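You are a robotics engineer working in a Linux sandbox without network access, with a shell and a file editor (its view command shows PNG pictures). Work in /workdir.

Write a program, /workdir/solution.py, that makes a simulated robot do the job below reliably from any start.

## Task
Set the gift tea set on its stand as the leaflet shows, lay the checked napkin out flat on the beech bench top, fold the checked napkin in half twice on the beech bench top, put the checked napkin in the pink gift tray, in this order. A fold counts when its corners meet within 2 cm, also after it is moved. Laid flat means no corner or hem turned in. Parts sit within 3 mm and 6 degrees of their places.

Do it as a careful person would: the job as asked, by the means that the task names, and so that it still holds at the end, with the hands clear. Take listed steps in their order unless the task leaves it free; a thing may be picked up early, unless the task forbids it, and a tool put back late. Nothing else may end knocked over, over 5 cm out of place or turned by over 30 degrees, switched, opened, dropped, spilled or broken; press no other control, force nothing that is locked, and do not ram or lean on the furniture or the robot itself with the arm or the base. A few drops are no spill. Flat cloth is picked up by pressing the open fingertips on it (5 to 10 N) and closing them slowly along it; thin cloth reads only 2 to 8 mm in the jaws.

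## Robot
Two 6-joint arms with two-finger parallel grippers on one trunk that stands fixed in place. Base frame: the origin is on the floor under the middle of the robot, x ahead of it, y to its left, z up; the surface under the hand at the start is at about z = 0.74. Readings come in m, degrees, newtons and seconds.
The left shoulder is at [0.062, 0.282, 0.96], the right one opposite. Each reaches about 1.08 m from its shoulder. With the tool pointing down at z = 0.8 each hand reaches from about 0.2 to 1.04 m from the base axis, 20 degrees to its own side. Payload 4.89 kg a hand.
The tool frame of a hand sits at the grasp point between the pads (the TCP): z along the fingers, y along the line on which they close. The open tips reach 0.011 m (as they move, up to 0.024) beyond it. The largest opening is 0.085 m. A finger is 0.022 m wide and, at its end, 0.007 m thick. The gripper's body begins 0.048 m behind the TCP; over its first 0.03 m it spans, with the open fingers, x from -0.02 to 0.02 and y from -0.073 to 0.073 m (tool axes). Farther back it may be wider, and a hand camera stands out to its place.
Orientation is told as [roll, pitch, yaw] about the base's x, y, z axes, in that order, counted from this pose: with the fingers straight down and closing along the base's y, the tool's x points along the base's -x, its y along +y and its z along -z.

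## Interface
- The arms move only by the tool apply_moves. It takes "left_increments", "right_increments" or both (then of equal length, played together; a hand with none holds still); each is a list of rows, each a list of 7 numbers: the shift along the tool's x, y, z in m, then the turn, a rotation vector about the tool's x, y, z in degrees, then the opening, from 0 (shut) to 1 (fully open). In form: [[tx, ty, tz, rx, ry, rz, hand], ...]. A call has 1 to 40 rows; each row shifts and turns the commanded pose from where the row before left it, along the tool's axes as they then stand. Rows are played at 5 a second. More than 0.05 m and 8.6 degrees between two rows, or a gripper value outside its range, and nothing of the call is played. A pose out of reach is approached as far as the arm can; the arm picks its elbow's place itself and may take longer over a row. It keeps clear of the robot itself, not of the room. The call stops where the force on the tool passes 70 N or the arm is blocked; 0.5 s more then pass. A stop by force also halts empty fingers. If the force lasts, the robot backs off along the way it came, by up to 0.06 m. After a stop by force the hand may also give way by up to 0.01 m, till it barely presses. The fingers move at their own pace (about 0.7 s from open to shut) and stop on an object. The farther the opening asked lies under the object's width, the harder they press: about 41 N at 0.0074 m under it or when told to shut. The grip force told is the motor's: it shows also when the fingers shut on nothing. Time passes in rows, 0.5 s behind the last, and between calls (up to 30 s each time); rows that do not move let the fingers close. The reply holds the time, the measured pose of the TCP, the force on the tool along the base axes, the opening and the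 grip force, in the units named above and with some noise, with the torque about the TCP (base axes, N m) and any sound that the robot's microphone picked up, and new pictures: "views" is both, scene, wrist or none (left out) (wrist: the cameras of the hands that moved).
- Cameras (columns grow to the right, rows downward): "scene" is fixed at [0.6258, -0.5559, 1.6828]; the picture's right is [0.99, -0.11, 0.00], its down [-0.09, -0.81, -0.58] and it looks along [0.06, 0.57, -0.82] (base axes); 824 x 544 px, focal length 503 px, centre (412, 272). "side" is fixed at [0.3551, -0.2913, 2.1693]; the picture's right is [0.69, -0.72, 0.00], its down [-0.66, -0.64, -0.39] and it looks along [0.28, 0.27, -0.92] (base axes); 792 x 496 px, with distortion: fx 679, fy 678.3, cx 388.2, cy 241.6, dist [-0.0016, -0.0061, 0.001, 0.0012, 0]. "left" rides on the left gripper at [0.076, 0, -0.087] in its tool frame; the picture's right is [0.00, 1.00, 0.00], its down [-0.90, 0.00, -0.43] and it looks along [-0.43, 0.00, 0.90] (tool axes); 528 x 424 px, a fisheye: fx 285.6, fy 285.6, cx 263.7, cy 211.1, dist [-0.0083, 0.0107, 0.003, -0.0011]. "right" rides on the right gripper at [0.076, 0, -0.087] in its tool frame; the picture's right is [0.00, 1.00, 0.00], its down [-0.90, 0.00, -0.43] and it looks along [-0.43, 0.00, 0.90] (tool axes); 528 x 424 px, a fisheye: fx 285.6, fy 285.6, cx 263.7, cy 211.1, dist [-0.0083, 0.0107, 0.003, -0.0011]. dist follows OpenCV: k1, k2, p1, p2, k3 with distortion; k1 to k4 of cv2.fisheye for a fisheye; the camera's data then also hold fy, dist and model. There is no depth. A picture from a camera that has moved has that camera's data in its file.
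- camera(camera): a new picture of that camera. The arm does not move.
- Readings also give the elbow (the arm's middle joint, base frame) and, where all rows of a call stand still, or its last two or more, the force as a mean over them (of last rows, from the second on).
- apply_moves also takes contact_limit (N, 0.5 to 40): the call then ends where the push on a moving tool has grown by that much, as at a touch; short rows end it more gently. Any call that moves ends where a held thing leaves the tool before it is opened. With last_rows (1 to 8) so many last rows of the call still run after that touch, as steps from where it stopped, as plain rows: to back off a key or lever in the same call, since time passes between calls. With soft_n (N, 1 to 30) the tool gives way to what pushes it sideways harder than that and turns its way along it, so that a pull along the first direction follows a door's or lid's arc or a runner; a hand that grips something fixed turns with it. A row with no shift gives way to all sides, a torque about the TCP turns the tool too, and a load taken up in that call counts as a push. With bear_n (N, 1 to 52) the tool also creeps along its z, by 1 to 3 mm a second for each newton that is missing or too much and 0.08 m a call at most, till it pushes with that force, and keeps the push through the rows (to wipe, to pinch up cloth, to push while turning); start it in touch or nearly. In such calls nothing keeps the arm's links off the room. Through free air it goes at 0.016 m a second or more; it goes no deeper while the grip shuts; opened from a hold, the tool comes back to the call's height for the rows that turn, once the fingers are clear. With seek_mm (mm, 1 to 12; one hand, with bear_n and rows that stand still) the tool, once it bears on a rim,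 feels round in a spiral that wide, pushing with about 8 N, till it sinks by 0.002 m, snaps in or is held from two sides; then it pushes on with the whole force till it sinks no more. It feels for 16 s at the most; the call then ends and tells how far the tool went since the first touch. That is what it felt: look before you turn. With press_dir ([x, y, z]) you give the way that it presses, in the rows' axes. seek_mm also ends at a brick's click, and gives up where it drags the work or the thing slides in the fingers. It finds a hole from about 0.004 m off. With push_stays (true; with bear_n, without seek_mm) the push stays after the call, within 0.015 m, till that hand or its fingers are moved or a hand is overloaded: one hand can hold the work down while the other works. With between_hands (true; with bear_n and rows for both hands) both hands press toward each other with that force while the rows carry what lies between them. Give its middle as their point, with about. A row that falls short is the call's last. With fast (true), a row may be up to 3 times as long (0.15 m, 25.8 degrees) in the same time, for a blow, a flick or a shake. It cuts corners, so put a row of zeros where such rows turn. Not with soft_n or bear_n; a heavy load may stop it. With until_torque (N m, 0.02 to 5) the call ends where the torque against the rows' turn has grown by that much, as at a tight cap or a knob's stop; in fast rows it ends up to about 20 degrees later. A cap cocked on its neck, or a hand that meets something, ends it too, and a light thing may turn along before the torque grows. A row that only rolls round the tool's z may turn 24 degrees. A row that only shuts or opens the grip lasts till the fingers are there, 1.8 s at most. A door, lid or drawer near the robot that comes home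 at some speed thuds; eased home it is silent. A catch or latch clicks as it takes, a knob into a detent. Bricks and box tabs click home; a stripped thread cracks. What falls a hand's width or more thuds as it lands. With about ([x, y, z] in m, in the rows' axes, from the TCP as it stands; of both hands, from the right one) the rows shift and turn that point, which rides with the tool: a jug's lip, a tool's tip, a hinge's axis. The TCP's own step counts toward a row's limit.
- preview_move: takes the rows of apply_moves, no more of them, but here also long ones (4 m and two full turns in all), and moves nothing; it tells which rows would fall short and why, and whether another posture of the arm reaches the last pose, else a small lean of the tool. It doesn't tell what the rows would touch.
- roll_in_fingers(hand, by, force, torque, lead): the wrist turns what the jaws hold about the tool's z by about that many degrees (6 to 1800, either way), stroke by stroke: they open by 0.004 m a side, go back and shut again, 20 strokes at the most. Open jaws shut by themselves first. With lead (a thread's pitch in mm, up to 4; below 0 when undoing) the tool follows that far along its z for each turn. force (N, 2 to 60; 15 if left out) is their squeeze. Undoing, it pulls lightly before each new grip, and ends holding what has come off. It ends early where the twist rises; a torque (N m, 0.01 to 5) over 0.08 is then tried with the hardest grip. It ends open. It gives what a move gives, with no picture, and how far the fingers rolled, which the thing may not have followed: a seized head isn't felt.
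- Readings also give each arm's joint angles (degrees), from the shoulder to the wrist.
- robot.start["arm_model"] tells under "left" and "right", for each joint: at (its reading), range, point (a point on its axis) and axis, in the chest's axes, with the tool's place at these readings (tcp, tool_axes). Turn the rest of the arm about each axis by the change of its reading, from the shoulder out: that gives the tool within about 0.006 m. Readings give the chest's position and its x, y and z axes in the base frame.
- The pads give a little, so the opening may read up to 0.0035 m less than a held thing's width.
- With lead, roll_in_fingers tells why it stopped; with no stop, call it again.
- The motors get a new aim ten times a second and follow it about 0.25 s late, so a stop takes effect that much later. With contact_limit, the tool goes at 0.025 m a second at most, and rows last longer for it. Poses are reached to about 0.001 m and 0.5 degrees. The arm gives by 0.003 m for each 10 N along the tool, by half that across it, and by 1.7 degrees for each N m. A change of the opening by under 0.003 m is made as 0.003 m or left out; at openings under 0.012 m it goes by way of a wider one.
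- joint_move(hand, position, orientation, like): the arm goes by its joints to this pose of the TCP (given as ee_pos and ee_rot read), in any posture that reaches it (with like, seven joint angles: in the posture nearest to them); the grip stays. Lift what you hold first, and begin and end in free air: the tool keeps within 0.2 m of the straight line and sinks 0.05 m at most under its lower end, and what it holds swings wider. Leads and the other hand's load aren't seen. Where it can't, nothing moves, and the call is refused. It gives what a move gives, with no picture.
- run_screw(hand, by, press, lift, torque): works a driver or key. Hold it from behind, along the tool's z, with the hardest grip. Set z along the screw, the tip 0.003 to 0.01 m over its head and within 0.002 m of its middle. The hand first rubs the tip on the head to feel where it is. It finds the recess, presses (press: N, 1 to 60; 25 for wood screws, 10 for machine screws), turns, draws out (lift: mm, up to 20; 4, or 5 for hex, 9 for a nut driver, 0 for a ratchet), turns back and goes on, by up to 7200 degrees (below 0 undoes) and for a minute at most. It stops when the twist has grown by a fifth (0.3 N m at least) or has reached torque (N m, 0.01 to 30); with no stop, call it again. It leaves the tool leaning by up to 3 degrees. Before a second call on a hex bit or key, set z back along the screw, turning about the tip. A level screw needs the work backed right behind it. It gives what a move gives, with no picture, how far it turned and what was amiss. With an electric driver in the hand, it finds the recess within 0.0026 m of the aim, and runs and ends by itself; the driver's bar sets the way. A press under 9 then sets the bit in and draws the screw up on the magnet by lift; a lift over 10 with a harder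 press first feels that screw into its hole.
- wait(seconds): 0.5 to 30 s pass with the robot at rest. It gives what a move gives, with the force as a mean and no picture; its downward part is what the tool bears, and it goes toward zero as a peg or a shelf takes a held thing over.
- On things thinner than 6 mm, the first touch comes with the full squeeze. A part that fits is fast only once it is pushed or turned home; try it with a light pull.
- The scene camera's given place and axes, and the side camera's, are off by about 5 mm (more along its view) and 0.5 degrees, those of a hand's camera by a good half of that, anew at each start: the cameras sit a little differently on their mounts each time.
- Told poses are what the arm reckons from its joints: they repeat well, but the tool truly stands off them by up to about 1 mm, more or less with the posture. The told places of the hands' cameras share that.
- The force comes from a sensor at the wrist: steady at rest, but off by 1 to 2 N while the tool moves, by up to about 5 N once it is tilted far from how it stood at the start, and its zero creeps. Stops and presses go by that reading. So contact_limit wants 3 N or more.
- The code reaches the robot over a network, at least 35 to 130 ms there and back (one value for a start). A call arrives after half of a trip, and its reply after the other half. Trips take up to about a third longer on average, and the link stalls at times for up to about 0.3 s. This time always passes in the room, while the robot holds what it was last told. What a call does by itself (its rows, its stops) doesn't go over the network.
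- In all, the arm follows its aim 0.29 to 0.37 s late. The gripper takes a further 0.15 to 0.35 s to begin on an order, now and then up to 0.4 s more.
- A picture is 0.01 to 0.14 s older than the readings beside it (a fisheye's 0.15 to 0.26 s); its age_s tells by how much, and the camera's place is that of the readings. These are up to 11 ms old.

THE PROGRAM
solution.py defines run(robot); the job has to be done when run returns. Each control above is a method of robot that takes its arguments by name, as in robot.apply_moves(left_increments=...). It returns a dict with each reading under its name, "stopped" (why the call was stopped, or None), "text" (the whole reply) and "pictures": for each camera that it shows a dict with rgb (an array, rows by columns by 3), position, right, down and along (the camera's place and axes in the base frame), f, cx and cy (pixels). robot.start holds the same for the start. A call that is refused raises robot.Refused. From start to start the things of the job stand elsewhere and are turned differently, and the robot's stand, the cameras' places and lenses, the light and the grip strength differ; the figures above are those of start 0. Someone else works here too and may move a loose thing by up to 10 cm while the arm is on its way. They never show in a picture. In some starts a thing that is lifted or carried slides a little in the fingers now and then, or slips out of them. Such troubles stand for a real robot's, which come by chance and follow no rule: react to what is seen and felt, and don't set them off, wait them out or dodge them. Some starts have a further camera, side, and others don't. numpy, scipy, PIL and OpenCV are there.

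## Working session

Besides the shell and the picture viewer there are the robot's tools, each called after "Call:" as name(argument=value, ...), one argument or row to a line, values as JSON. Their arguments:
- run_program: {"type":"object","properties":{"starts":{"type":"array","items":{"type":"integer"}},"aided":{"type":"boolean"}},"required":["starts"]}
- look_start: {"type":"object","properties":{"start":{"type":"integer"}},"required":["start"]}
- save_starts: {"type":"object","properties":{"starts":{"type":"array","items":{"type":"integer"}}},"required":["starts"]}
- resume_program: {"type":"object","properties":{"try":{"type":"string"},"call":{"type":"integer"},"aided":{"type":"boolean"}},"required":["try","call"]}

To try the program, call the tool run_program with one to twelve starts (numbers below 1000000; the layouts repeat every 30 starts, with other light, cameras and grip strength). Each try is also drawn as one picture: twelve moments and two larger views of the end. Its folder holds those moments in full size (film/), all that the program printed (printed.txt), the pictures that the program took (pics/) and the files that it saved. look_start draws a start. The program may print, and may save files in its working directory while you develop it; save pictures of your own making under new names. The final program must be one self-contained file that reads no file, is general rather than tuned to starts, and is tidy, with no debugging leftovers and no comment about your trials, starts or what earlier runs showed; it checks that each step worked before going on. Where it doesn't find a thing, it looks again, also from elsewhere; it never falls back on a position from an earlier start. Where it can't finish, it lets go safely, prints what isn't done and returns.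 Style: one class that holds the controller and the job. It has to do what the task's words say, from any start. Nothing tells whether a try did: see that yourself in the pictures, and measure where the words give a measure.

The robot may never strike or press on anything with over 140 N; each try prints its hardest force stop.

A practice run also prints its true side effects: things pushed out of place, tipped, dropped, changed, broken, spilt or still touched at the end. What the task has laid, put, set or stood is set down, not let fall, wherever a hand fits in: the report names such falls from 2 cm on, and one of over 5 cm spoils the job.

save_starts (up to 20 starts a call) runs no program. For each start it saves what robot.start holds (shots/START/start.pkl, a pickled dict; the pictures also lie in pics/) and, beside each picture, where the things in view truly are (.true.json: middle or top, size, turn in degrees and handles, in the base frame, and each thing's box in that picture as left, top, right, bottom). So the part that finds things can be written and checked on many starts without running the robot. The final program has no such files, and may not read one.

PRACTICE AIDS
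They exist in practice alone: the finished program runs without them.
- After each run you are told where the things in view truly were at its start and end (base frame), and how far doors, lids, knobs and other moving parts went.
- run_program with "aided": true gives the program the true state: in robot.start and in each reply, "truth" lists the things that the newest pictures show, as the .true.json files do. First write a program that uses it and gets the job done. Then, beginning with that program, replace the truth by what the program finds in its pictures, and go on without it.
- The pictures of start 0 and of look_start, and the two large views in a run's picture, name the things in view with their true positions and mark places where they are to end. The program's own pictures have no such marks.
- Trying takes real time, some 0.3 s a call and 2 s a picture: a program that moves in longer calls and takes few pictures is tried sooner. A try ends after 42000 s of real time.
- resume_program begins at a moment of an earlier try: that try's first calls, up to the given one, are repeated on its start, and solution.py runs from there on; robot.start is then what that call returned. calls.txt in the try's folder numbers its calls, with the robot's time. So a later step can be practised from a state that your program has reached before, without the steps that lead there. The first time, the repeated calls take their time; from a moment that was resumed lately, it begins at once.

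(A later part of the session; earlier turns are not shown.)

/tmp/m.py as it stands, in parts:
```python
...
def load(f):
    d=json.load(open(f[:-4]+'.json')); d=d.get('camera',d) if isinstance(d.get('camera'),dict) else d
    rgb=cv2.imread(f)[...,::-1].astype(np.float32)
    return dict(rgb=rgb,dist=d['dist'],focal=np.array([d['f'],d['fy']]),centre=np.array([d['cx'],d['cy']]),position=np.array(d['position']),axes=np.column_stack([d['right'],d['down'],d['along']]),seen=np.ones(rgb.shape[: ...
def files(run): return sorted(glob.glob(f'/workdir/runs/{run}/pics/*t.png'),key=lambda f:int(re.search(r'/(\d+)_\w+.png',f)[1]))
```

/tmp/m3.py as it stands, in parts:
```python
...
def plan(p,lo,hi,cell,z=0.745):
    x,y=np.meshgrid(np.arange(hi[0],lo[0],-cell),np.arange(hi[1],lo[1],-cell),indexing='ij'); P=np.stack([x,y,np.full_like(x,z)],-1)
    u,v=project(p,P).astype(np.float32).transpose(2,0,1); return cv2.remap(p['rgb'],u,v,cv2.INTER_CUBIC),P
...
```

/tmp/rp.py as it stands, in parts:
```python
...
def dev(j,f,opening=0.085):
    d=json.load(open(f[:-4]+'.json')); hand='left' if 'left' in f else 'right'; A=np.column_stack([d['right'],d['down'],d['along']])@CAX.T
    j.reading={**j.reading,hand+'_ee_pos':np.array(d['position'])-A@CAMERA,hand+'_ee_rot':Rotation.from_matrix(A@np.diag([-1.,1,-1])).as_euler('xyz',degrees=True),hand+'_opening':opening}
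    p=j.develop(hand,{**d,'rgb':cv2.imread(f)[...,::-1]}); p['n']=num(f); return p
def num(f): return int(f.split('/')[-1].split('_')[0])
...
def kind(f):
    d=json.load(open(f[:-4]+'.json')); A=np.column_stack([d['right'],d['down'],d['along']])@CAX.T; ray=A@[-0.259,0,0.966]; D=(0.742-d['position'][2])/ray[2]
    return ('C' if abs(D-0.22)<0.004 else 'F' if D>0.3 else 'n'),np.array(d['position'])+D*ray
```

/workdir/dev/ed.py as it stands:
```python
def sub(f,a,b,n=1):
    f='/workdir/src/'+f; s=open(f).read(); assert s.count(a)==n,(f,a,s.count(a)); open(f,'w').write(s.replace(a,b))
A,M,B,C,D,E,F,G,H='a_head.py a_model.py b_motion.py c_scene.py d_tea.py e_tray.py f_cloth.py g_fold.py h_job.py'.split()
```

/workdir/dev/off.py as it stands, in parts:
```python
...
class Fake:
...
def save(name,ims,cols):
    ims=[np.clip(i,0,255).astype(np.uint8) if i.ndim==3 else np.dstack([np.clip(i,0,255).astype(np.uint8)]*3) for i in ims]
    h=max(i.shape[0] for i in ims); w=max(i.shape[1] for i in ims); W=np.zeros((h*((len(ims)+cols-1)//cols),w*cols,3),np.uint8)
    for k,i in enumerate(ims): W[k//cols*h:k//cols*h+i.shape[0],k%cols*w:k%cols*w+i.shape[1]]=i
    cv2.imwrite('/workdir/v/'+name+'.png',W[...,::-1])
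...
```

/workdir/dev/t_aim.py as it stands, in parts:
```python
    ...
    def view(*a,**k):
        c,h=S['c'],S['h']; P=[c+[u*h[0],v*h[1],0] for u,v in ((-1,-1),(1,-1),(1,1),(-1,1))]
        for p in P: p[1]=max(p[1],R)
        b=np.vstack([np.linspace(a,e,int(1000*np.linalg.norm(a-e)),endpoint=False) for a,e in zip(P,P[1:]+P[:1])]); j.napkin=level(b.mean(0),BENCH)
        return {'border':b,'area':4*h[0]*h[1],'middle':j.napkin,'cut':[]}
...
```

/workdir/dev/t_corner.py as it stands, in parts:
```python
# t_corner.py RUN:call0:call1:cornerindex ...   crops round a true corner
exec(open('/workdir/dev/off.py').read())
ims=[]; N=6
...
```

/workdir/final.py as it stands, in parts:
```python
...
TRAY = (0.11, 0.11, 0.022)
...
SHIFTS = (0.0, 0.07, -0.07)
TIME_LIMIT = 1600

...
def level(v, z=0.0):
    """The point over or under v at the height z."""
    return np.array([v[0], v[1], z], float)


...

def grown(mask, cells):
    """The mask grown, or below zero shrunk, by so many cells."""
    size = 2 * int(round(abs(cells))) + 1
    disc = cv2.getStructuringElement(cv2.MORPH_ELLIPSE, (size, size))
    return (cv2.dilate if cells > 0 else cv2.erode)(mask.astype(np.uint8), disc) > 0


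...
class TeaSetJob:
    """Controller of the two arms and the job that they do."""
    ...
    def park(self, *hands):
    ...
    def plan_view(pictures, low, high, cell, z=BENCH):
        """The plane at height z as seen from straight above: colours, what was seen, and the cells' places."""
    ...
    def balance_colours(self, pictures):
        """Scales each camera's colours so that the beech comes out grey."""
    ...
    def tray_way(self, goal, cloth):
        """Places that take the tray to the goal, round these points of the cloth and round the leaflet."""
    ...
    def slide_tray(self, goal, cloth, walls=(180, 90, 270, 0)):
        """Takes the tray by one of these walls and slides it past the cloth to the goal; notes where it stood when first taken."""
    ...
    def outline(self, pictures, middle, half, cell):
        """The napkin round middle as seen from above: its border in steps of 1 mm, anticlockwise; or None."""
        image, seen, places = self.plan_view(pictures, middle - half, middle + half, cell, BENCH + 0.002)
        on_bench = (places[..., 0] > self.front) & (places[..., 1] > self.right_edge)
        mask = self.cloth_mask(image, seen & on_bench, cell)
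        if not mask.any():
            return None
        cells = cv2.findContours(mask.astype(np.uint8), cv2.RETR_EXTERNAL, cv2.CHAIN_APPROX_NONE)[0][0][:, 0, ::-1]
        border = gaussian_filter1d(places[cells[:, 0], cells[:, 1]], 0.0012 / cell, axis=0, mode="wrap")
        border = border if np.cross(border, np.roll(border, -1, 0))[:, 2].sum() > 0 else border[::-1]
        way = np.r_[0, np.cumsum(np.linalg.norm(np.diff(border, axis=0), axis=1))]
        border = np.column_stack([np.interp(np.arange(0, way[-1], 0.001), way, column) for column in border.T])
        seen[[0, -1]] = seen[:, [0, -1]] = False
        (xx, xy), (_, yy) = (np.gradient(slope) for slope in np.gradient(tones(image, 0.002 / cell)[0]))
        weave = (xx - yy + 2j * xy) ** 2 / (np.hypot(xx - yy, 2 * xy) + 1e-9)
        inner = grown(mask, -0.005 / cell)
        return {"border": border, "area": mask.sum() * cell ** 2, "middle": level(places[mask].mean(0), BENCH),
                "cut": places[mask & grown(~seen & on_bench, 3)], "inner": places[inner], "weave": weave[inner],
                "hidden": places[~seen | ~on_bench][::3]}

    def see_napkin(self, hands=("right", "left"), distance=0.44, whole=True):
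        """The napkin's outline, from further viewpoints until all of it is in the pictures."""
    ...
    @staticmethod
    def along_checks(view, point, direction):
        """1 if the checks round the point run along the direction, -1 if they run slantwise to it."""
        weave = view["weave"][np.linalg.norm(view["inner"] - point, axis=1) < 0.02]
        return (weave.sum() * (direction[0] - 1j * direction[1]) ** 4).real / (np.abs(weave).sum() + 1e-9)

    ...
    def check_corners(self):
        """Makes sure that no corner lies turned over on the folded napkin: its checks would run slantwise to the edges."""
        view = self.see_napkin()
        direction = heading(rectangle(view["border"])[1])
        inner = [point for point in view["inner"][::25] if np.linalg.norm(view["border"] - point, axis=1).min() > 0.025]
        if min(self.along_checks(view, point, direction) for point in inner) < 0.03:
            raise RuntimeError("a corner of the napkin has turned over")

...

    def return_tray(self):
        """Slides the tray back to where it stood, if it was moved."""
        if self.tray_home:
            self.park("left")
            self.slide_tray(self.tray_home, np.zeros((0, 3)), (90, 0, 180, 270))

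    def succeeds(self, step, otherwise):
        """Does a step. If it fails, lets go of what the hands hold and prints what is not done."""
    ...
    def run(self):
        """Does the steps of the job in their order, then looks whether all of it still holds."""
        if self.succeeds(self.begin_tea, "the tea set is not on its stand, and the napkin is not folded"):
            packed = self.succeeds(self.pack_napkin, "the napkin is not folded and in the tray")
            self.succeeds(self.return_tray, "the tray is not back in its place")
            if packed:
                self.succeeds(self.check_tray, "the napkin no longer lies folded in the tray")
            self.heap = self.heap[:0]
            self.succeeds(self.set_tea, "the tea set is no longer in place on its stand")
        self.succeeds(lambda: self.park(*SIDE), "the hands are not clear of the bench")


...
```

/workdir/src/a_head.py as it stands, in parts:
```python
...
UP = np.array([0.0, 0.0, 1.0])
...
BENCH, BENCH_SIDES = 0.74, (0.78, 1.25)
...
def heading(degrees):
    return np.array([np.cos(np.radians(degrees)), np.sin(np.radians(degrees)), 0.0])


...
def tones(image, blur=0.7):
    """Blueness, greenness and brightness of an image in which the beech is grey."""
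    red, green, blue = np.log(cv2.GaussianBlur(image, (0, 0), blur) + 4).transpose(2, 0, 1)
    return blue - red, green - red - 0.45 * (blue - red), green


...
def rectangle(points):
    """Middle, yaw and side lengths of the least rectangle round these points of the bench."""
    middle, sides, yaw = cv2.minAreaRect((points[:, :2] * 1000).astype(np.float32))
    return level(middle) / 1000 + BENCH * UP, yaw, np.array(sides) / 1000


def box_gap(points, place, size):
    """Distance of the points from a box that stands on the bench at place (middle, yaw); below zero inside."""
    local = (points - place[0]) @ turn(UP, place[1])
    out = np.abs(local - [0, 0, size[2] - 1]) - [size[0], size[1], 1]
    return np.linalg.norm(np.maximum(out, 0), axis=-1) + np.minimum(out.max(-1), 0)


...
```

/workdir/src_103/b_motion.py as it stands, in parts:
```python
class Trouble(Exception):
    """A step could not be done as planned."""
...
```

View /workdir/v/a.png

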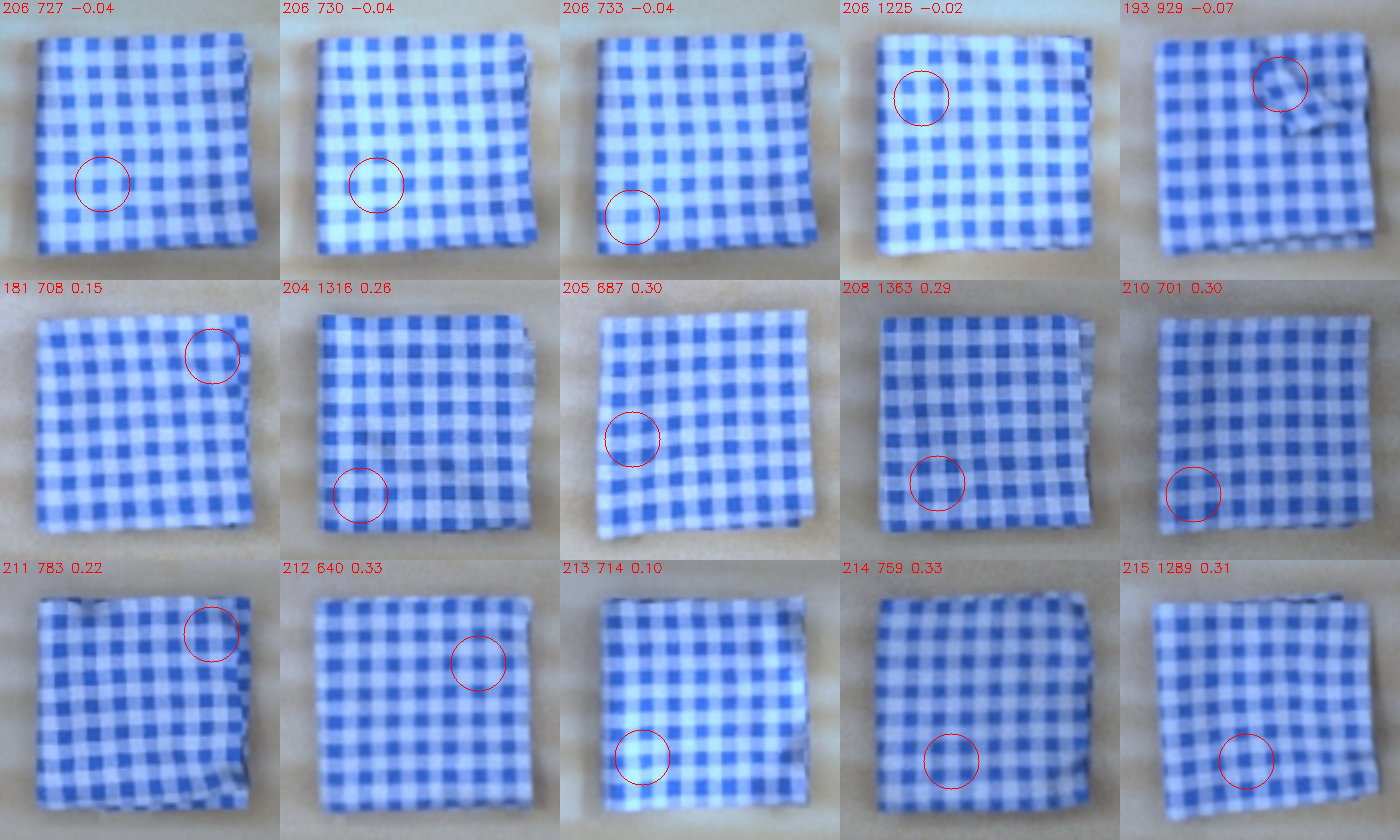

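View /workdir/v/b.png

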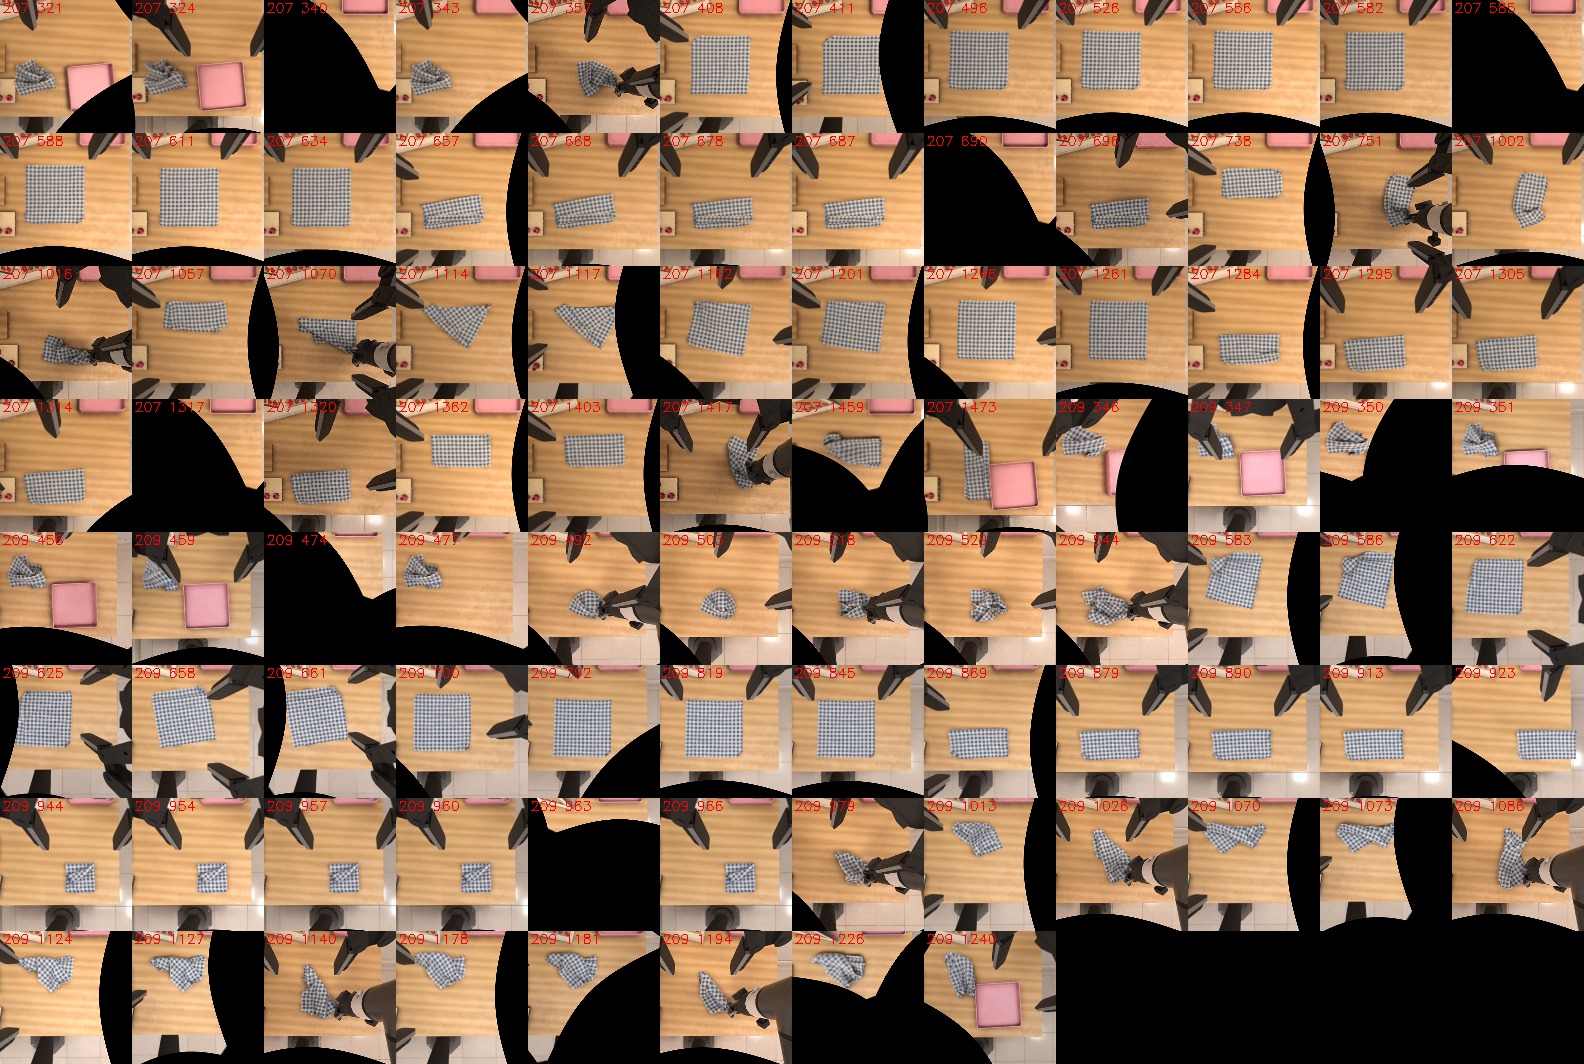

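```bash
cd /workdir && cat > /tmp/r11.py <<'E'
exec(open('/tmp/rp.py').read())
from multiprocessing import Pool
def one(a):
    run,ns=a
    F=[f for f in files(run) if num(f)>0]; j=TeaSetJob(Fake(dict(st))); P=[dev(j,f) for f in F[:4]]; j.balance_colours(P); j.front,j.right_edge=0.25,-0.7
    out=[run[-3:]]
    if not ns:
        K=[kind(f) for f in F]; T=''.join(k[0] for k in K); m=list(re.finditer('nnnnF+CC',T))[-1]; g=T.rfind('CCFFF',m.end(),len(T)-12)+2; ns=[num(F[g+1]),num(F[-9])]
    for f in F:
      if num(f) in ns:
        p=dev(j,f); v=j.outline([p],kind(f)[1],0.2,0.00125); c,yaw,sides=rectangle(v['border']); d=heading(yaw)
        image,_,places=j.plan_view([p],c-0.12,c+0.12,0.00125,BENCH+0.002); inner=box_gap(places-UP/2,(c,yaw),(*(sides/2),0.1))<-0.005
        pts=[q for q in v['inner'][::25] if np.linalg.norm(v['border']-q,axis=1).min()>0.025]; o=[]
        for ch,blur,pw in ((2,0.7,2),(2,0.7,3),(0,0.7,2),(2,1.2,2)):
            gx,gy=np.gradient(tones(image,blur)[ch]); g=gx+1j*gy; u={'inner':places[inner],'weave':(g**4/(abs(g)**pw+1e-12))[inner]}
            w=np.array([j.along_checks(u,q,d) for q in pts]); o.append('%5.2f/%4.2f'%(w.min(),np.median(w)))
        out.append('| '+' '.join(o))
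    return out
with Pool(2) as pool:
    for o in pool.map(one,[('103_start206',(727,1225)),('103_start209',(954,957)),('102_start193',())]+[(f'103_start{s}',()) for s in (204,205,208,210,211,212,213,214,215)]+[(f'102_start{s}',()) for s in range(194,204) if s!=199]+[(f'101_start{s}',()) for s in range(180,192) if s!=182]): print(*o)
E
OMP_NUM_THREADS=1 timeout 90 python3 /tmp/r11.py; cat > /tmp/r12.py <<'E'
exec(open('/tmp/rp.py').read())
ims=[]
for f in files('103_start207'):
    if 634<=num(f)<=668 or 1261<=num(f)<=1305:
        d=json.load(open(f[:-4]+'.json')); im=cv2.resize(cv2.imread(f)[...,::-1],(396,318)).copy(); cv2.putText(im,f"{f[-14:-4]} {np.round(d['position'],2)}",(2,14),0,.45,(255,0,0),1); ims.append(im)
save('a',ims,4)
E
python3 /tmp/r12.py; grep -h -E " plan | aimed" runs/100_start177/log.txt
```

```text
206 |  0.08/0.23  0.07/0.22  0.01/0.22 -0.10/0.03 |  0.04/0.23  0.07/0.22  0.06/0.24 -0.13/0.04
209 | -0.22/-0.04 -0.17/-0.03 -0.16/-0.05 -0.28/-0.10 | -0.24/-0.04 -0.18/-0.03 -0.14/-0.04 -0.29/-0.10
193 | -0.08/0.06 -0.06/0.08 -0.20/-0.06 -0.18/-0.10 | -0.05/0.07 -0.01/0.10 -0.14/-0.07 -0.20/-0.10
204 |  0.13/0.24  0.15/0.26 -0.04/0.06 -0.06/0.03 |  0.22/0.29  0.26/0.32  0.07/0.17  0.01/0.08
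205 |  0.08/0.17  0.12/0.19 -0.06/0.00 -0.10/-0.02 |  0.06/0.21  0.09/0.23 -0.06/0.09 -0.10/0.01
208 |  0.15/0.24  0.19/0.26 -0.03/0.04 -0.06/0.03 |  0.22/0.30  0.25/0.32  0.07/0.16 -0.01/0.09
210 |  0.09/0.18  0.11/0.19 -0.08/0.00 -0.10/-0.02 |  0.17/0.24  0.19/0.26  0.02/0.11 -0.05/0.03
211 |  0.03/0.18  0.07/0.20 -0.09/0.03 -0.14/-0.02 |  0.15/0.26  0.20/0.28  0.08/0.16 -0.04/0.05
212 | -0.03/0.06 -0.00/0.09 -0.13/-0.07 -0.18/-0.11 |  0.07/0.18  0.13/0.21 -0.02/0.06 -0.13/-0.03
213 |  0.01/0.12  0.04/0.14 -0.08/0.00 -0.16/-0.07 |  0.13/0.21  0.13/0.23  0.02/0.09 -0.08/-0.01
214 | -0.05/0.04 -0.03/0.05 -0.14/-0.08 -0.20/-0.13 |  0.07/0.17  0.12/0.19 -0.04/0.06 -0.12/-0.03
215 | -0.07/0.07 -0.07/0.09 -0.10/-0.04 -0.19/-0.11 |  0.09/0.18  0.13/0.20 -0.01/0.06 -0.12/-0.03
194 |  0.05/0.17  0.08/0.19 -0.07/0.01 -0.13/-0.03 |  0.07/0.17  0.11/0.19 -0.08/0.00 -0.12/-0.03
195 | -0.05/0.13 -0.00/0.15 -0.16/-0.03 -0.20/-0.06 |  0.05/0.14  0.10/0.17 -0.10/-0.03 -0.13/-0.05
196 | -0.08/0.09 -0.03/0.12 -0.17/-0.07 -0.23/-0.09 | -0.01/0.10  0.03/0.13 -0.13/-0.06 -0.17/-0.08
197 |  0.09/0.17  0.13/0.19 -0.13/-0.06 -0.10/-0.03 |  0.07/0.20  0.10/0.21 -0.14/-0.04 -0.10/0.00
198 |  0.03/0.16  0.09/0.19 -0.11/-0.00 -0.15/-0.02 |  0.04/0.16  0.09/0.18 -0.12/-0.02 -0.14/-0.03
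200 |  0.07/0.23  0.11/0.25 -0.08/0.06 -0.11/0.02 |  0.12/0.22  0.18/0.23 -0.04/0.05 -0.07/0.01
201 | -0.04/0.06  0.00/0.08 -0.16/-0.08 -0.19/-0.11 | -0.06/0.04 -0.03/0.07 -0.16/-0.09 -0.20/-0.13
202 |  0.02/0.17  0.05/0.18 -0.15/-0.04 -0.16/-0.03 |  0.07/0.15  0.11/0.17 -0.14/-0.06 -0.12/-0.04
203 | -0.01/0.10  0.04/0.13 -0.11/-0.03 -0.18/-0.08 |  0.00/0.11  0.05/0.14 -0.12/-0.04 -0.17/-0.07
180 | -0.03/0.10  0.03/0.13 -0.11/-0.02 -0.19/-0.08 |  0.03/0.14  0.06/0.16 -0.08/-0.01 -0.12/-0.05
181 |  0.03/0.13  0.05/0.16 -0.13/-0.03 -0.14/-0.06 |  0.05/0.15  0.07/0.17 -0.09/-0.01 -0.13/-0.04
183 |  0.06/0.15  0.09/0.17 -0.09/-0.01 -0.12/-0.05 |  0.03/0.15  0.08/0.17 -0.11/-0.02 -0.15/-0.04
184 |  0.03/0.18  0.06/0.19 -0.11/-0.01 -0.15/-0.02 |  0.10/0.18  0.12/0.20 -0.08/-0.02 -0.10/-0.02
185 | -0.04/0.04 -0.01/0.06 -0.15/-0.08 -0.20/-0.13 | -0.07/0.04 -0.02/0.07 -0.14/-0.07 -0.21/-0.12
186 | -0.18/-0.04 -0.13/-0.02 -0.21/-0.11 -0.29/-0.17 | -0.08/-0.01 -0.06/0.01 -0.19/-0.10 -0.22/-0.15
187 | -0.01/0.14  0.04/0.16 -0.13/-0.04 -0.15/-0.05 |  0.07/0.17  0.10/0.19 -0.10/-0.02 -0.11/-0.03
188 |  0.03/0.13  0.05/0.15 -0.12/-0.03 -0.15/-0.07 |  0.04/0.14  0.05/0.16 -0.07/-0.01 -0.13/-0.05
189 |  0.05/0.15  0.08/0.18 -0.09/0.00 -0.13/-0.05 |  0.09/0.20  0.12/0.22 -0.05/0.04 -0.09/-0.00
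190 | -0.05/0.09 -0.00/0.11 -0.14/-0.07 -0.20/-0.09 |  0.02/0.10  0.04/0.13 -0.14/-0.07 -0.16/-0.08
191 | -0.01/0.08  0.02/0.10 -0.11/-0.03 -0.18/-0.10 | -0.04/0.09  0.00/0.11 -0.14/-0.04 -0.20/-0.10
468.1 #415 plan 112 [('right', 0, 43), ('left', 0, 43)]
490.4 #430 aimed True
```

View /workdir/v/a.png

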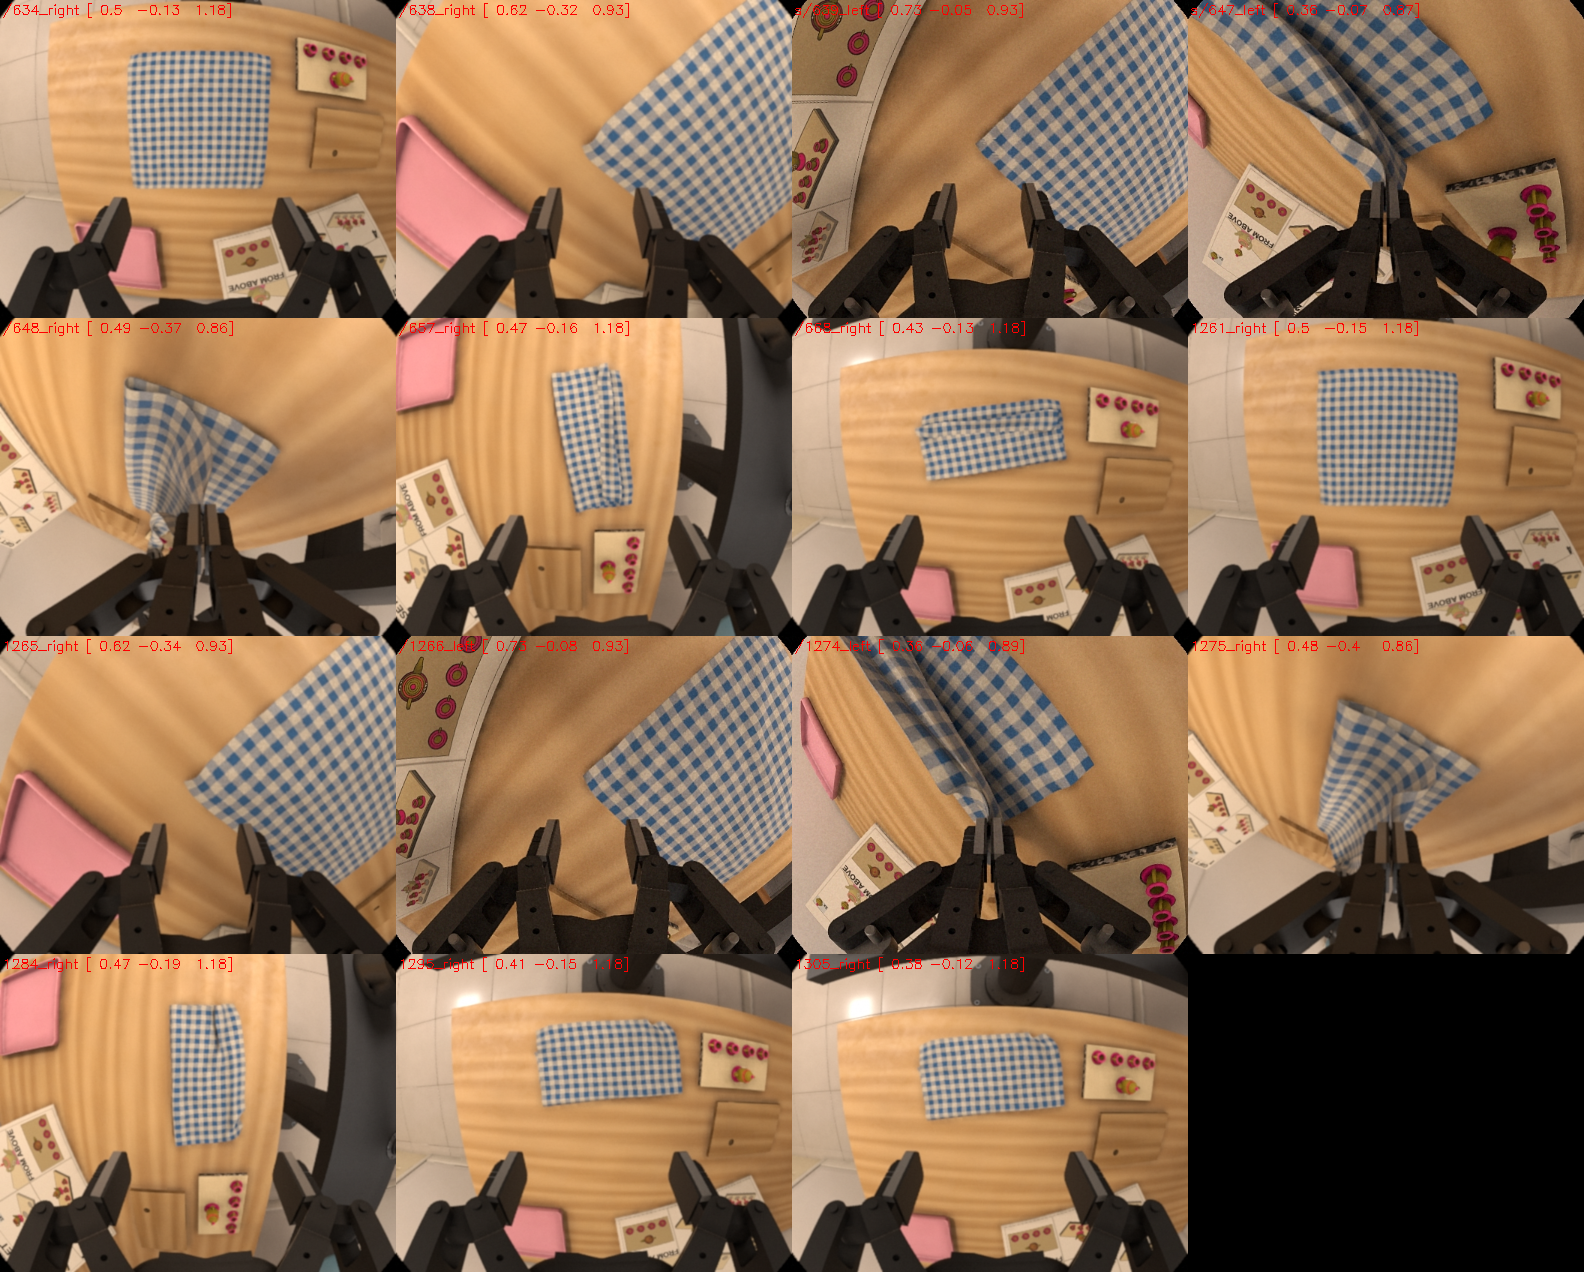

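```bash
cd /workdir && python3 - <<'E'
s=open('/tmp/r11.py').read()
a=s.index("        for ch,blur,pw"); b=s.index("        out.append('| '")
s=s[:a]+'''        W=[]
        for ch,blur in ((0,1.6),(2,1.6),(0,2.8),(2,2.8)):
            (xx, xy), (_, yy) = (np.gradient(slope) for slope in np.gradient(tones(image,blur)[ch])); wv=(xx - yy + 2j * xy) ** 2 / (np.hypot(xx - yy, 2 * xy) + 1e-9)
            u={'inner':places[inner],'weave':wv[inner]}
            w=np.array([j.along_checks(u,q,d) for q in pts]); o.append('%5.2f/%4.2f'%(w.min(),w.max())); W.append(w)
'''+s[b:]
open('/tmp/r11.py','w').write(s)
E
OMP_NUM_THREADS=1 timeout 90 python3 /tmp/r11.py
```

```text
206 | -0.05/0.35  0.35/0.61  0.17/0.55  0.54/0.74 | -0.02/0.26  0.36/0.60  0.19/0.46  0.53/0.73
209 | -0.42/0.43 -0.62/0.62 -0.59/0.62 -0.69/0.76 | -0.44/0.41 -0.63/0.61 -0.59/0.62 -0.70/0.76
193 | -0.06/0.43  0.02/0.66 -0.03/0.62  0.02/0.79 |  0.33/0.44  0.56/0.67  0.53/0.63  0.70/0.80
204 |  0.26/0.40  0.52/0.66  0.47/0.60  0.66/0.78 |  0.24/0.40  0.56/0.67  0.45/0.58  0.67/0.77
205 |  0.30/0.41  0.53/0.65  0.48/0.61  0.68/0.78 |  0.24/0.40  0.35/0.65  0.39/0.57  0.47/0.76
208 |  0.29/0.41  0.52/0.66  0.49/0.61  0.67/0.78 |  0.28/0.39  0.54/0.66  0.49/0.59  0.69/0.78
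210 |  0.29/0.42  0.51/0.65  0.46/0.62  0.64/0.78 |  0.29/0.39  0.53/0.65  0.51/0.59  0.67/0.78
211 |  0.21/0.40  0.36/0.63  0.31/0.60  0.40/0.75 |  0.28/0.40  0.53/0.66  0.48/0.59  0.67/0.77
212 |  0.33/0.44  0.55/0.66  0.52/0.64  0.71/0.80 |  0.27/0.41  0.54/0.67  0.49/0.60  0.69/0.79
213 |  0.10/0.40  0.51/0.64  0.33/0.61  0.63/0.78 |  0.19/0.40  0.54/0.65  0.42/0.59  0.69/0.78
214 |  0.33/0.44  0.53/0.67  0.55/0.64  0.70/0.80 |  0.29/0.41  0.53/0.67  0.49/0.60  0.69/0.79
215 |  0.31/0.42  0.55/0.66  0.49/0.63  0.65/0.81 |  0.15/0.40  0.33/0.66  0.37/0.60  0.52/0.78
194 |  0.28/0.40  0.52/0.66  0.48/0.60  0.69/0.79 |  0.29/0.42  0.52/0.66  0.50/0.60  0.69/0.80
195 |  0.31/0.43  0.53/0.66  0.52/0.62  0.68/0.79 |  0.31/0.42  0.54/0.65  0.52/0.62  0.70/0.78
196 |  0.31/0.43  0.53/0.66  0.50/0.64  0.69/0.80 |  0.32/0.42  0.55/0.64  0.53/0.61  0.70/0.77
197 |  0.29/0.41  0.52/0.67  0.48/0.61  0.68/0.79 |  0.30/0.41  0.53/0.64  0.51/0.60  0.69/0.78
198 |  0.29/0.41  0.53/0.63  0.48/0.60  0.68/0.77 |  0.27/0.41  0.54/0.66  0.49/0.60  0.69/0.78
200 |  0.28/0.41  0.51/0.65  0.48/0.61  0.66/0.77 |  0.27/0.38  0.54/0.66  0.48/0.58  0.68/0.79
201 |  0.33/0.44  0.55/0.66  0.51/0.63  0.68/0.78 |  0.34/0.44  0.57/0.66  0.53/0.64  0.71/0.79
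202 |  0.30/0.42  0.52/0.64  0.49/0.61  0.67/0.78 |  0.32/0.43  0.53/0.65  0.53/0.61  0.69/0.78
203 |  0.28/0.40  0.54/0.65  0.48/0.61  0.68/0.79 |  0.28/0.41  0.55/0.66  0.48/0.61  0.71/0.79
180 |  0.29/0.40  0.50/0.65  0.46/0.60  0.64/0.78 |  0.28/0.40  0.50/0.64  0.49/0.61  0.64/0.77
181 |  0.16/0.41  0.31/0.66  0.35/0.60  0.45/0.79 |  0.29/0.42  0.53/0.66  0.50/0.61  0.69/0.79
183 |  0.31/0.41  0.54/0.65  0.52/0.61  0.70/0.79 |  0.30/0.42  0.51/0.64  0.51/0.62  0.69/0.78
184 |  0.27/0.42  0.52/0.65  0.47/0.62  0.67/0.79 |  0.31/0.40  0.51/0.65  0.51/0.60  0.67/0.77
185 |  0.31/0.43  0.54/0.67  0.53/0.62  0.69/0.80 |  0.30/0.43  0.54/0.67  0.49/0.62  0.66/0.80
186 |  0.31/0.48  0.46/0.67  0.46/0.66  0.57/0.79 |  0.30/0.43  0.50/0.63  0.50/0.62  0.66/0.76
187 |  0.27/0.44  0.37/0.64  0.40/0.64  0.46/0.77 |  0.29/0.42  0.53/0.65  0.49/0.61  0.68/0.77
188 |  0.24/0.44  0.39/0.66  0.42/0.65  0.52/0.79 |  0.32/0.42  0.53/0.65  0.53/0.62  0.67/0.78
189 |  0.27/0.42  0.46/0.64  0.52/0.62  0.61/0.78 |  0.29/0.41  0.52/0.66  0.50/0.60  0.68/0.78
190 |  0.32/0.42  0.53/0.67  0.50/0.62  0.70/0.80 |  0.32/0.42  0.55/0.66  0.53/0.62  0.71/0.79
191 |  0.29/0.40  0.54/0.66  0.50/0.60  0.71/0.79 |  0.29/0.41  0.57/0.66  0.51/0.61  0.73/0.79
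```

```bash
cd /workdir && python3 - <<'E'
exec(open('dev/ed.py').read())
sub(A,'''def grown(mask, cells):''','''def weave_of(tone):
    """How the stripes of a map run at each cell: complex numbers whose angles are four times the stripes' bearing."""
    (xx, xy), (_, yy) = (np.gradient(slope) for slope in np.gradient(tone))
    return (xx - yy + 2j * xy) ** 2 / (np.hypot(xx - yy, 2 * xy) + 1e-9)


def grown(mask, cells):''')
sub(F,'''        (xx, xy), (_, yy) = (np.gradient(slope) for slope in np.gradient(tones(image, 0.002 / cell)[0]))
        weave = (xx - yy + 2j * xy) ** 2 / (np.hypot(xx - yy, 2 * xy) + 1e-9)
''','''        weave, shading = weave_of(tones(image, 0.002 / cell)[0]), weave_of(tones(image, 0.0035 / cell)[2])
''')
sub(F,'''                "hidden": places[~seen | ~on_bench][::3]}''','''                "shading": shading[inner], "hidden": places[~seen | ~on_bench][::3]}''')
sub(F,'''    def along_checks(view, point, direction):
        """1 if the checks round the point run along the direction, -1 if they run slantwise to it."""
        weave = view["weave"][''','''    def along_checks(view, point, direction, by="weave"):
        """1 if the checks round the point run along the direction, -1 if they run slantwise to it."""
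        weave = view[by][''')
sub(G,'''self.along_checks(view, point, direction) for point in inner) < 0.03:''','''self.along_checks(view, point, direction, "shading") for point in inner) < 0.2:''')
sub(H,'''    def return_tray(self):
        """Slides the tray back to where it stood, if it was moved."""
        if self.tray_home:
            self.park("left")
            self.slide_tray(self.tray_home, np.zeros((0, 3)), (90, 0, 180, 270))
''','''    def return_tray(self, packed):
        """Slides the tray back to where it stood, if it was moved and a napkin that is not packed is not in its way."""
        if self.tray_home:
            cloth = np.zeros((0, 3)) if packed else self.see_napkin()["border"][::10]
            cloth = cloth[box_gap(cloth, self.tray, TRAY) > 0]
            if any((box_gap(cloth, place, TRAY) < 0.01).any() for place in self.tray_way(self.tray_home, cloth)):
                raise Trouble("the napkin lies in its way")
            self.park("left")
            self.slide_tray(self.tray_home, cloth, (90, 0, 180, 270))
''')
sub(H,'self.succeeds(self.return_tray, ','self.succeeds(lambda: self.return_tray(packed), ')
sub(A,'TIME_LIMIT = 1600','TIME_LIMIT = 7000')
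E
python3 dev/strip.py && diff dev/final_103.py final.py
cat > /tmp/r13.py <<'E'
import sys
exec(open('/tmp/rp.py').read())
from multiprocessing import Pool
sys.path.insert(0,'/workdir'); sys.path.insert(0,'/workdir/dev'); import final as S, final_103 as O
def twin(M,j):
    k=M.TeaSetJob.__new__(M.TeaSetJob); k.__dict__.update(j.__dict__); return k
def one(a):
    run,ns=a
    F=[f for f in files(run) if num(f)>0]; j=TeaSetJob(Fake(dict(st))); P=[dev(j,f) for f in F[:4]]; j.balance_colours(P); j.front,j.right_edge=0.25,-0.7
    out=[run[-3:]]
    if not ns:
        K=[kind(f) for f in F]; T=''.join(k[0] for k in K); m=list(re.finditer('nnnnF+CC',T))[-1]; g=T.rfind('CCFFF',m.end(),len(T)-12)+2; ns=[num(F[g+1]),num(F[-9])]
    for f in F:
      if num(f) in ns:
        p=dev(j,f); k=twin(S,j); v=k.outline([p],kind(f)[1],0.25,0.00125); old=twin(O,j).outline([p],kind(f)[1],0.25,0.00125); assert all(np.array_equal(old[x],v[x]) for x in old)
        k.see_napkin=lambda:v
        try: k.check_corners(); out.append('ok')
        except RuntimeError: out.append('TURNED')
    if run[-3:]=='206':
        k.leaflet_gap=lambda p:np.ones(len(p)); k.park=lambda *a:0; k.slide_tray=lambda g,c,w:out.append(('slid',len(c)))
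        for home,tray,packed in (((0.557,-0.307),(0.955,-0.345),False),((0.557,-0.307),(0.955,-0.345),True),((0.8,-0.1),(0.955,-0.345),False),((0.6,-0.2),v['middle'],False)):
            k.tray_home,k.tray=(level(home,BENCH),21.),(level(tray,BENCH),0.)
            try: k.return_tray(packed)
            except RuntimeError as e: out.append(str(e))
    return out
with Pool(2) as pool:
    for o in pool.map(one,[('103_start206',(727,1225)),('103_start209',(954,957)),('102_start193',())]+[(f'103_start{s}',()) for s in (204,205,208,210,211,212,213,214,215)]+[(f'102_start{s}',()) for s in range(194,204) if s!=199]+[(f'101_start{s}',()) for s in range(180,192) if s!=182]): print(*o,end='; ')
ims=[]
for s,c in {204:(.62,-.122),205:(.589,-.108),208:(.52,-.373),210:(.625,-.26),211:(.631,-.304),212:(.447,-.334),213:(.538,-.187),214:(.562,-.122),215:(.641,-.187)}.items():
    f=[f for f in files(f'103_start{s}') if 'right' in f and kind(f)[0][0]=='F' and np.linalg.norm(kind(f)[1][:2]-c)<0.08][-1]; c=np.array(c)
    im=np.clip(plan(load(f),c-0.15,c+0.15,0.001)[0],0,255).astype(np.uint8)[:300,:300].copy(); cv2.putText(im,f'{s} {num(f)}',(2,12),0,.45,(255,0,0),1); ims.append(im)
save('a',ims,5)
E
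OMP_NUM_THREADS=1 timeout 120 python3 /tmp/r13.py
```

```text
unused function __init__
unknown attributes set()
2046 lines, longest 139 over 140: 0 over 120: 98
42c42
< TIME_LIMIT = 1600
---
> TIME_LIMIT = 7000
98a99,104
> def weave_of(tone):
>     """How the stripes of a map run at each cell: complex numbers whose angles are four times the stripes' bearing."""
>     (xx, xy), (_, yy) = (np.gradient(slope) for slope in np.gradient(tone))
>     return (xx - yy + 2j * xy) ** 2 / (np.hypot(xx - yy, 2 * xy) + 1e-9)
> 
> 
1313,1314c1319
<         (xx, xy), (_, yy) = (np.gradient(slope) for slope in np.gradient(tones(image, 0.002 / cell)[0]))
<         weave = (xx - yy + 2j * xy) ** 2 / (np.hypot(xx - yy, 2 * xy) + 1e-9)
---
>         weave, shading = weave_of(tones(image, 0.002 / cell)[0]), weave_of(tones(image, 0.0035 / cell)[2])
1318c1323
<                 "hidden": places[~seen | ~on_bench][::3]}
---
>                 "shading": shading[inner], "hidden": places[~seen | ~on_bench][::3]}
1351c1356
<     def along_checks(view, point, direction):
---
>     def along_checks(view, point, direction, by="weave"):
1353c1358
<         weave = view["weave"][np.linalg.norm(view["inner"] - point, axis=1) < 0.02]
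---
>         weave = view[by][np.linalg.norm(view["inner"] - point, axis=1) < 0.02]
1841c1846
<         if min(self.along_checks(view, point, direction) for point in inner) < 0.03:
---
>         if min(self.along_checks(view, point, direction, "shading") for point in inner) < 0.2:
2005,2006c2010,2011
<     def return_tray(self):
<         """Slides the tray back to where it stood, if it was moved."""
---
>     def return_tray(self, packed):
>         """Slides the tray back to where it stood, if it was moved and a napkin that is not packed is not in its way."""
2007a2013,2016
>             cloth = np.zeros((0, 3)) if packed else self.see_napkin()["border"][::10]
>             cloth = cloth[box_gap(cloth, self.tray, TRAY) > 0]
>             if any((box_gap(cloth, place, TRAY) < 0.01).any() for place in self.tray_way(self.tray_home, cloth)):
>                 raise RuntimeError("the napkin lies in its way")
2009c2018
<             self.slide_tray(self.tray_home, np.zeros((0, 3)), (90, 0, 180, 270))
---
>             self.slide_tray(self.tray_home, cloth, (90, 0, 180, 270))
2028c2037
<             self.succeeds(self.return_tray, "the tray is not back in its place")
---
>             self.succeeds(lambda: self.return_tray(packed), "the tray is not back in its place")
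206 ok ok the napkin lies in its way ('slid', 0) ('slid', 60) ('slid', 0); 209 TURNED TURNED; 193 TURNED ok; 204 ok ok; 205 ok ok; 208 ok ok; 210 ok ok; 211 ok ok; 212 ok ok; 213 ok ok; 214 ok ok; 215 ok ok; 194 ok ok; 195 ok ok; 196 ok ok; 197 ok ok; 198 ok ok; 200 ok ok; 201 ok ok; 202 ok ok; 203 ok ok; 180 ok ok; 181 ok ok; 183 ok ok; 184 ok ok; 185 ok ok; 186 ok ok; 187 ok ok; 188 ok ok; 189 ok ok; 190 ok ok; 191 ok ok; 
```

View /workdir/v/a.png

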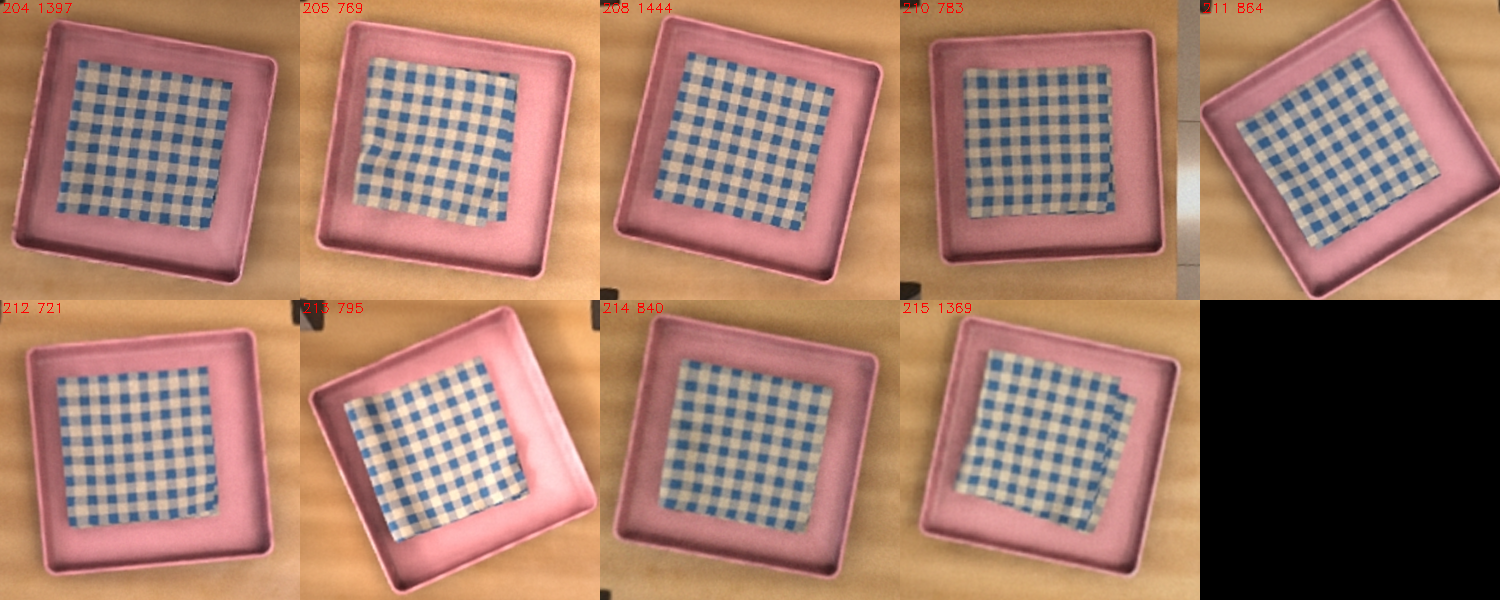

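```bash
cd /workdir && python3 - <<'E'
import numpy as np
D={204:((.536,.322,58),(.515,.336),58,[(.577,.327),(.602,.368),(.551,.286),(.526,.246)],[59,57,59,58]),
205:((.497,.329,-74),(.519,.337),-73,[(.487,.25),(.474,.296),(.46,.343),(.446,.388)],[-75,-74,-74,-73]),
206:((.489,.256,97),(.465,.254),97,[(.511,.332),(.523,.237),(.518,.285),(.529,.189)],[97,97,95,97]),
207:((.408,.179,-90),(.431,.178),-90,[(.376,.25),(.376,.153),(.375,.105),(.376,.202)],[-89,-90,-90,-90]),
208:((.428,.209,63),(.407,.221),64,[(.468,.218),(.446,.174),(.424,.132),(.489,.261)],[62,63,62,64]),
209:((.438,.268,81),(.414,.272),80,[(.482,.335),(.465,.24),(.473,.288),(.458,.193)],[81,81,80,81]),
210:((.565,.295,-86),(.589,.297),-84,[(.535,.267),(.529,.364),(.532,.316),(.538,.219)],[-87,-86,-86,-88]),
211:((.547,.293,83),(.524,.296),83,[(.582,.314),(.576,.266),(.588,.361),(.57,.218)],[83]*4),
212:((.374,.34,99),(.351,.337),99,[(.416,.276),(.402,.371),(.409,.322),(.395,.418)],[98,97,98,98]),
213:((.435,.298,-100),(.459,.294),-99,[(.415,.373),(.406,.325),(.391,.231),(.399,.278)],[-100]*4),
214:((.485,.252,118),(.463,.242),118,[(.501,.29),(.479,.331),(.546,.205),(.524,.247)],[117,118,116,115]),
215:((.555,.318,87),(.53,.32),87,[(.588,.342),(.585,.293),(.59,.39),(.583,.245)],[87,87,86,86])}
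S=np.array([[0.0, 0.0245], [-0.072, -0.0315], [-0.024, -0.0315], [0.024, -0.0315], [0.072, -0.0315]])
for s,(st,lid,py,cups,ys) in D.items():
    a=np.radians(st[2]); R=np.array([[np.cos(a),-np.sin(a)],[np.sin(a),np.cos(a)]]); L=(np.array([lid,*cups])-st[:2])@R
    print(s,'worst mm %.1f'%(1000*np.linalg.norm(L[:,None]-S,axis=-1).min(0).max()),'worst deg',max(abs(y-st[2]) for y in [py,*ys]))
E
```

```text
204 worst mm 2.3 worst deg 1
205 worst mm 2.0 worst deg 1
206 worst mm 1.5 worst deg 2
207 worst mm 2.5 worst deg 1
208 worst mm 2.2 worst deg 1
209 worst mm 1.8 worst deg 1
210 worst mm 2.1 worst deg 2
211 worst mm 1.3 worst deg 0
212 worst mm 2.5 worst deg 2
213 worst mm 3.0 worst deg 1
214 worst mm 2.1 worst deg 3
215 worst mm 1.8 worst deg 1
```

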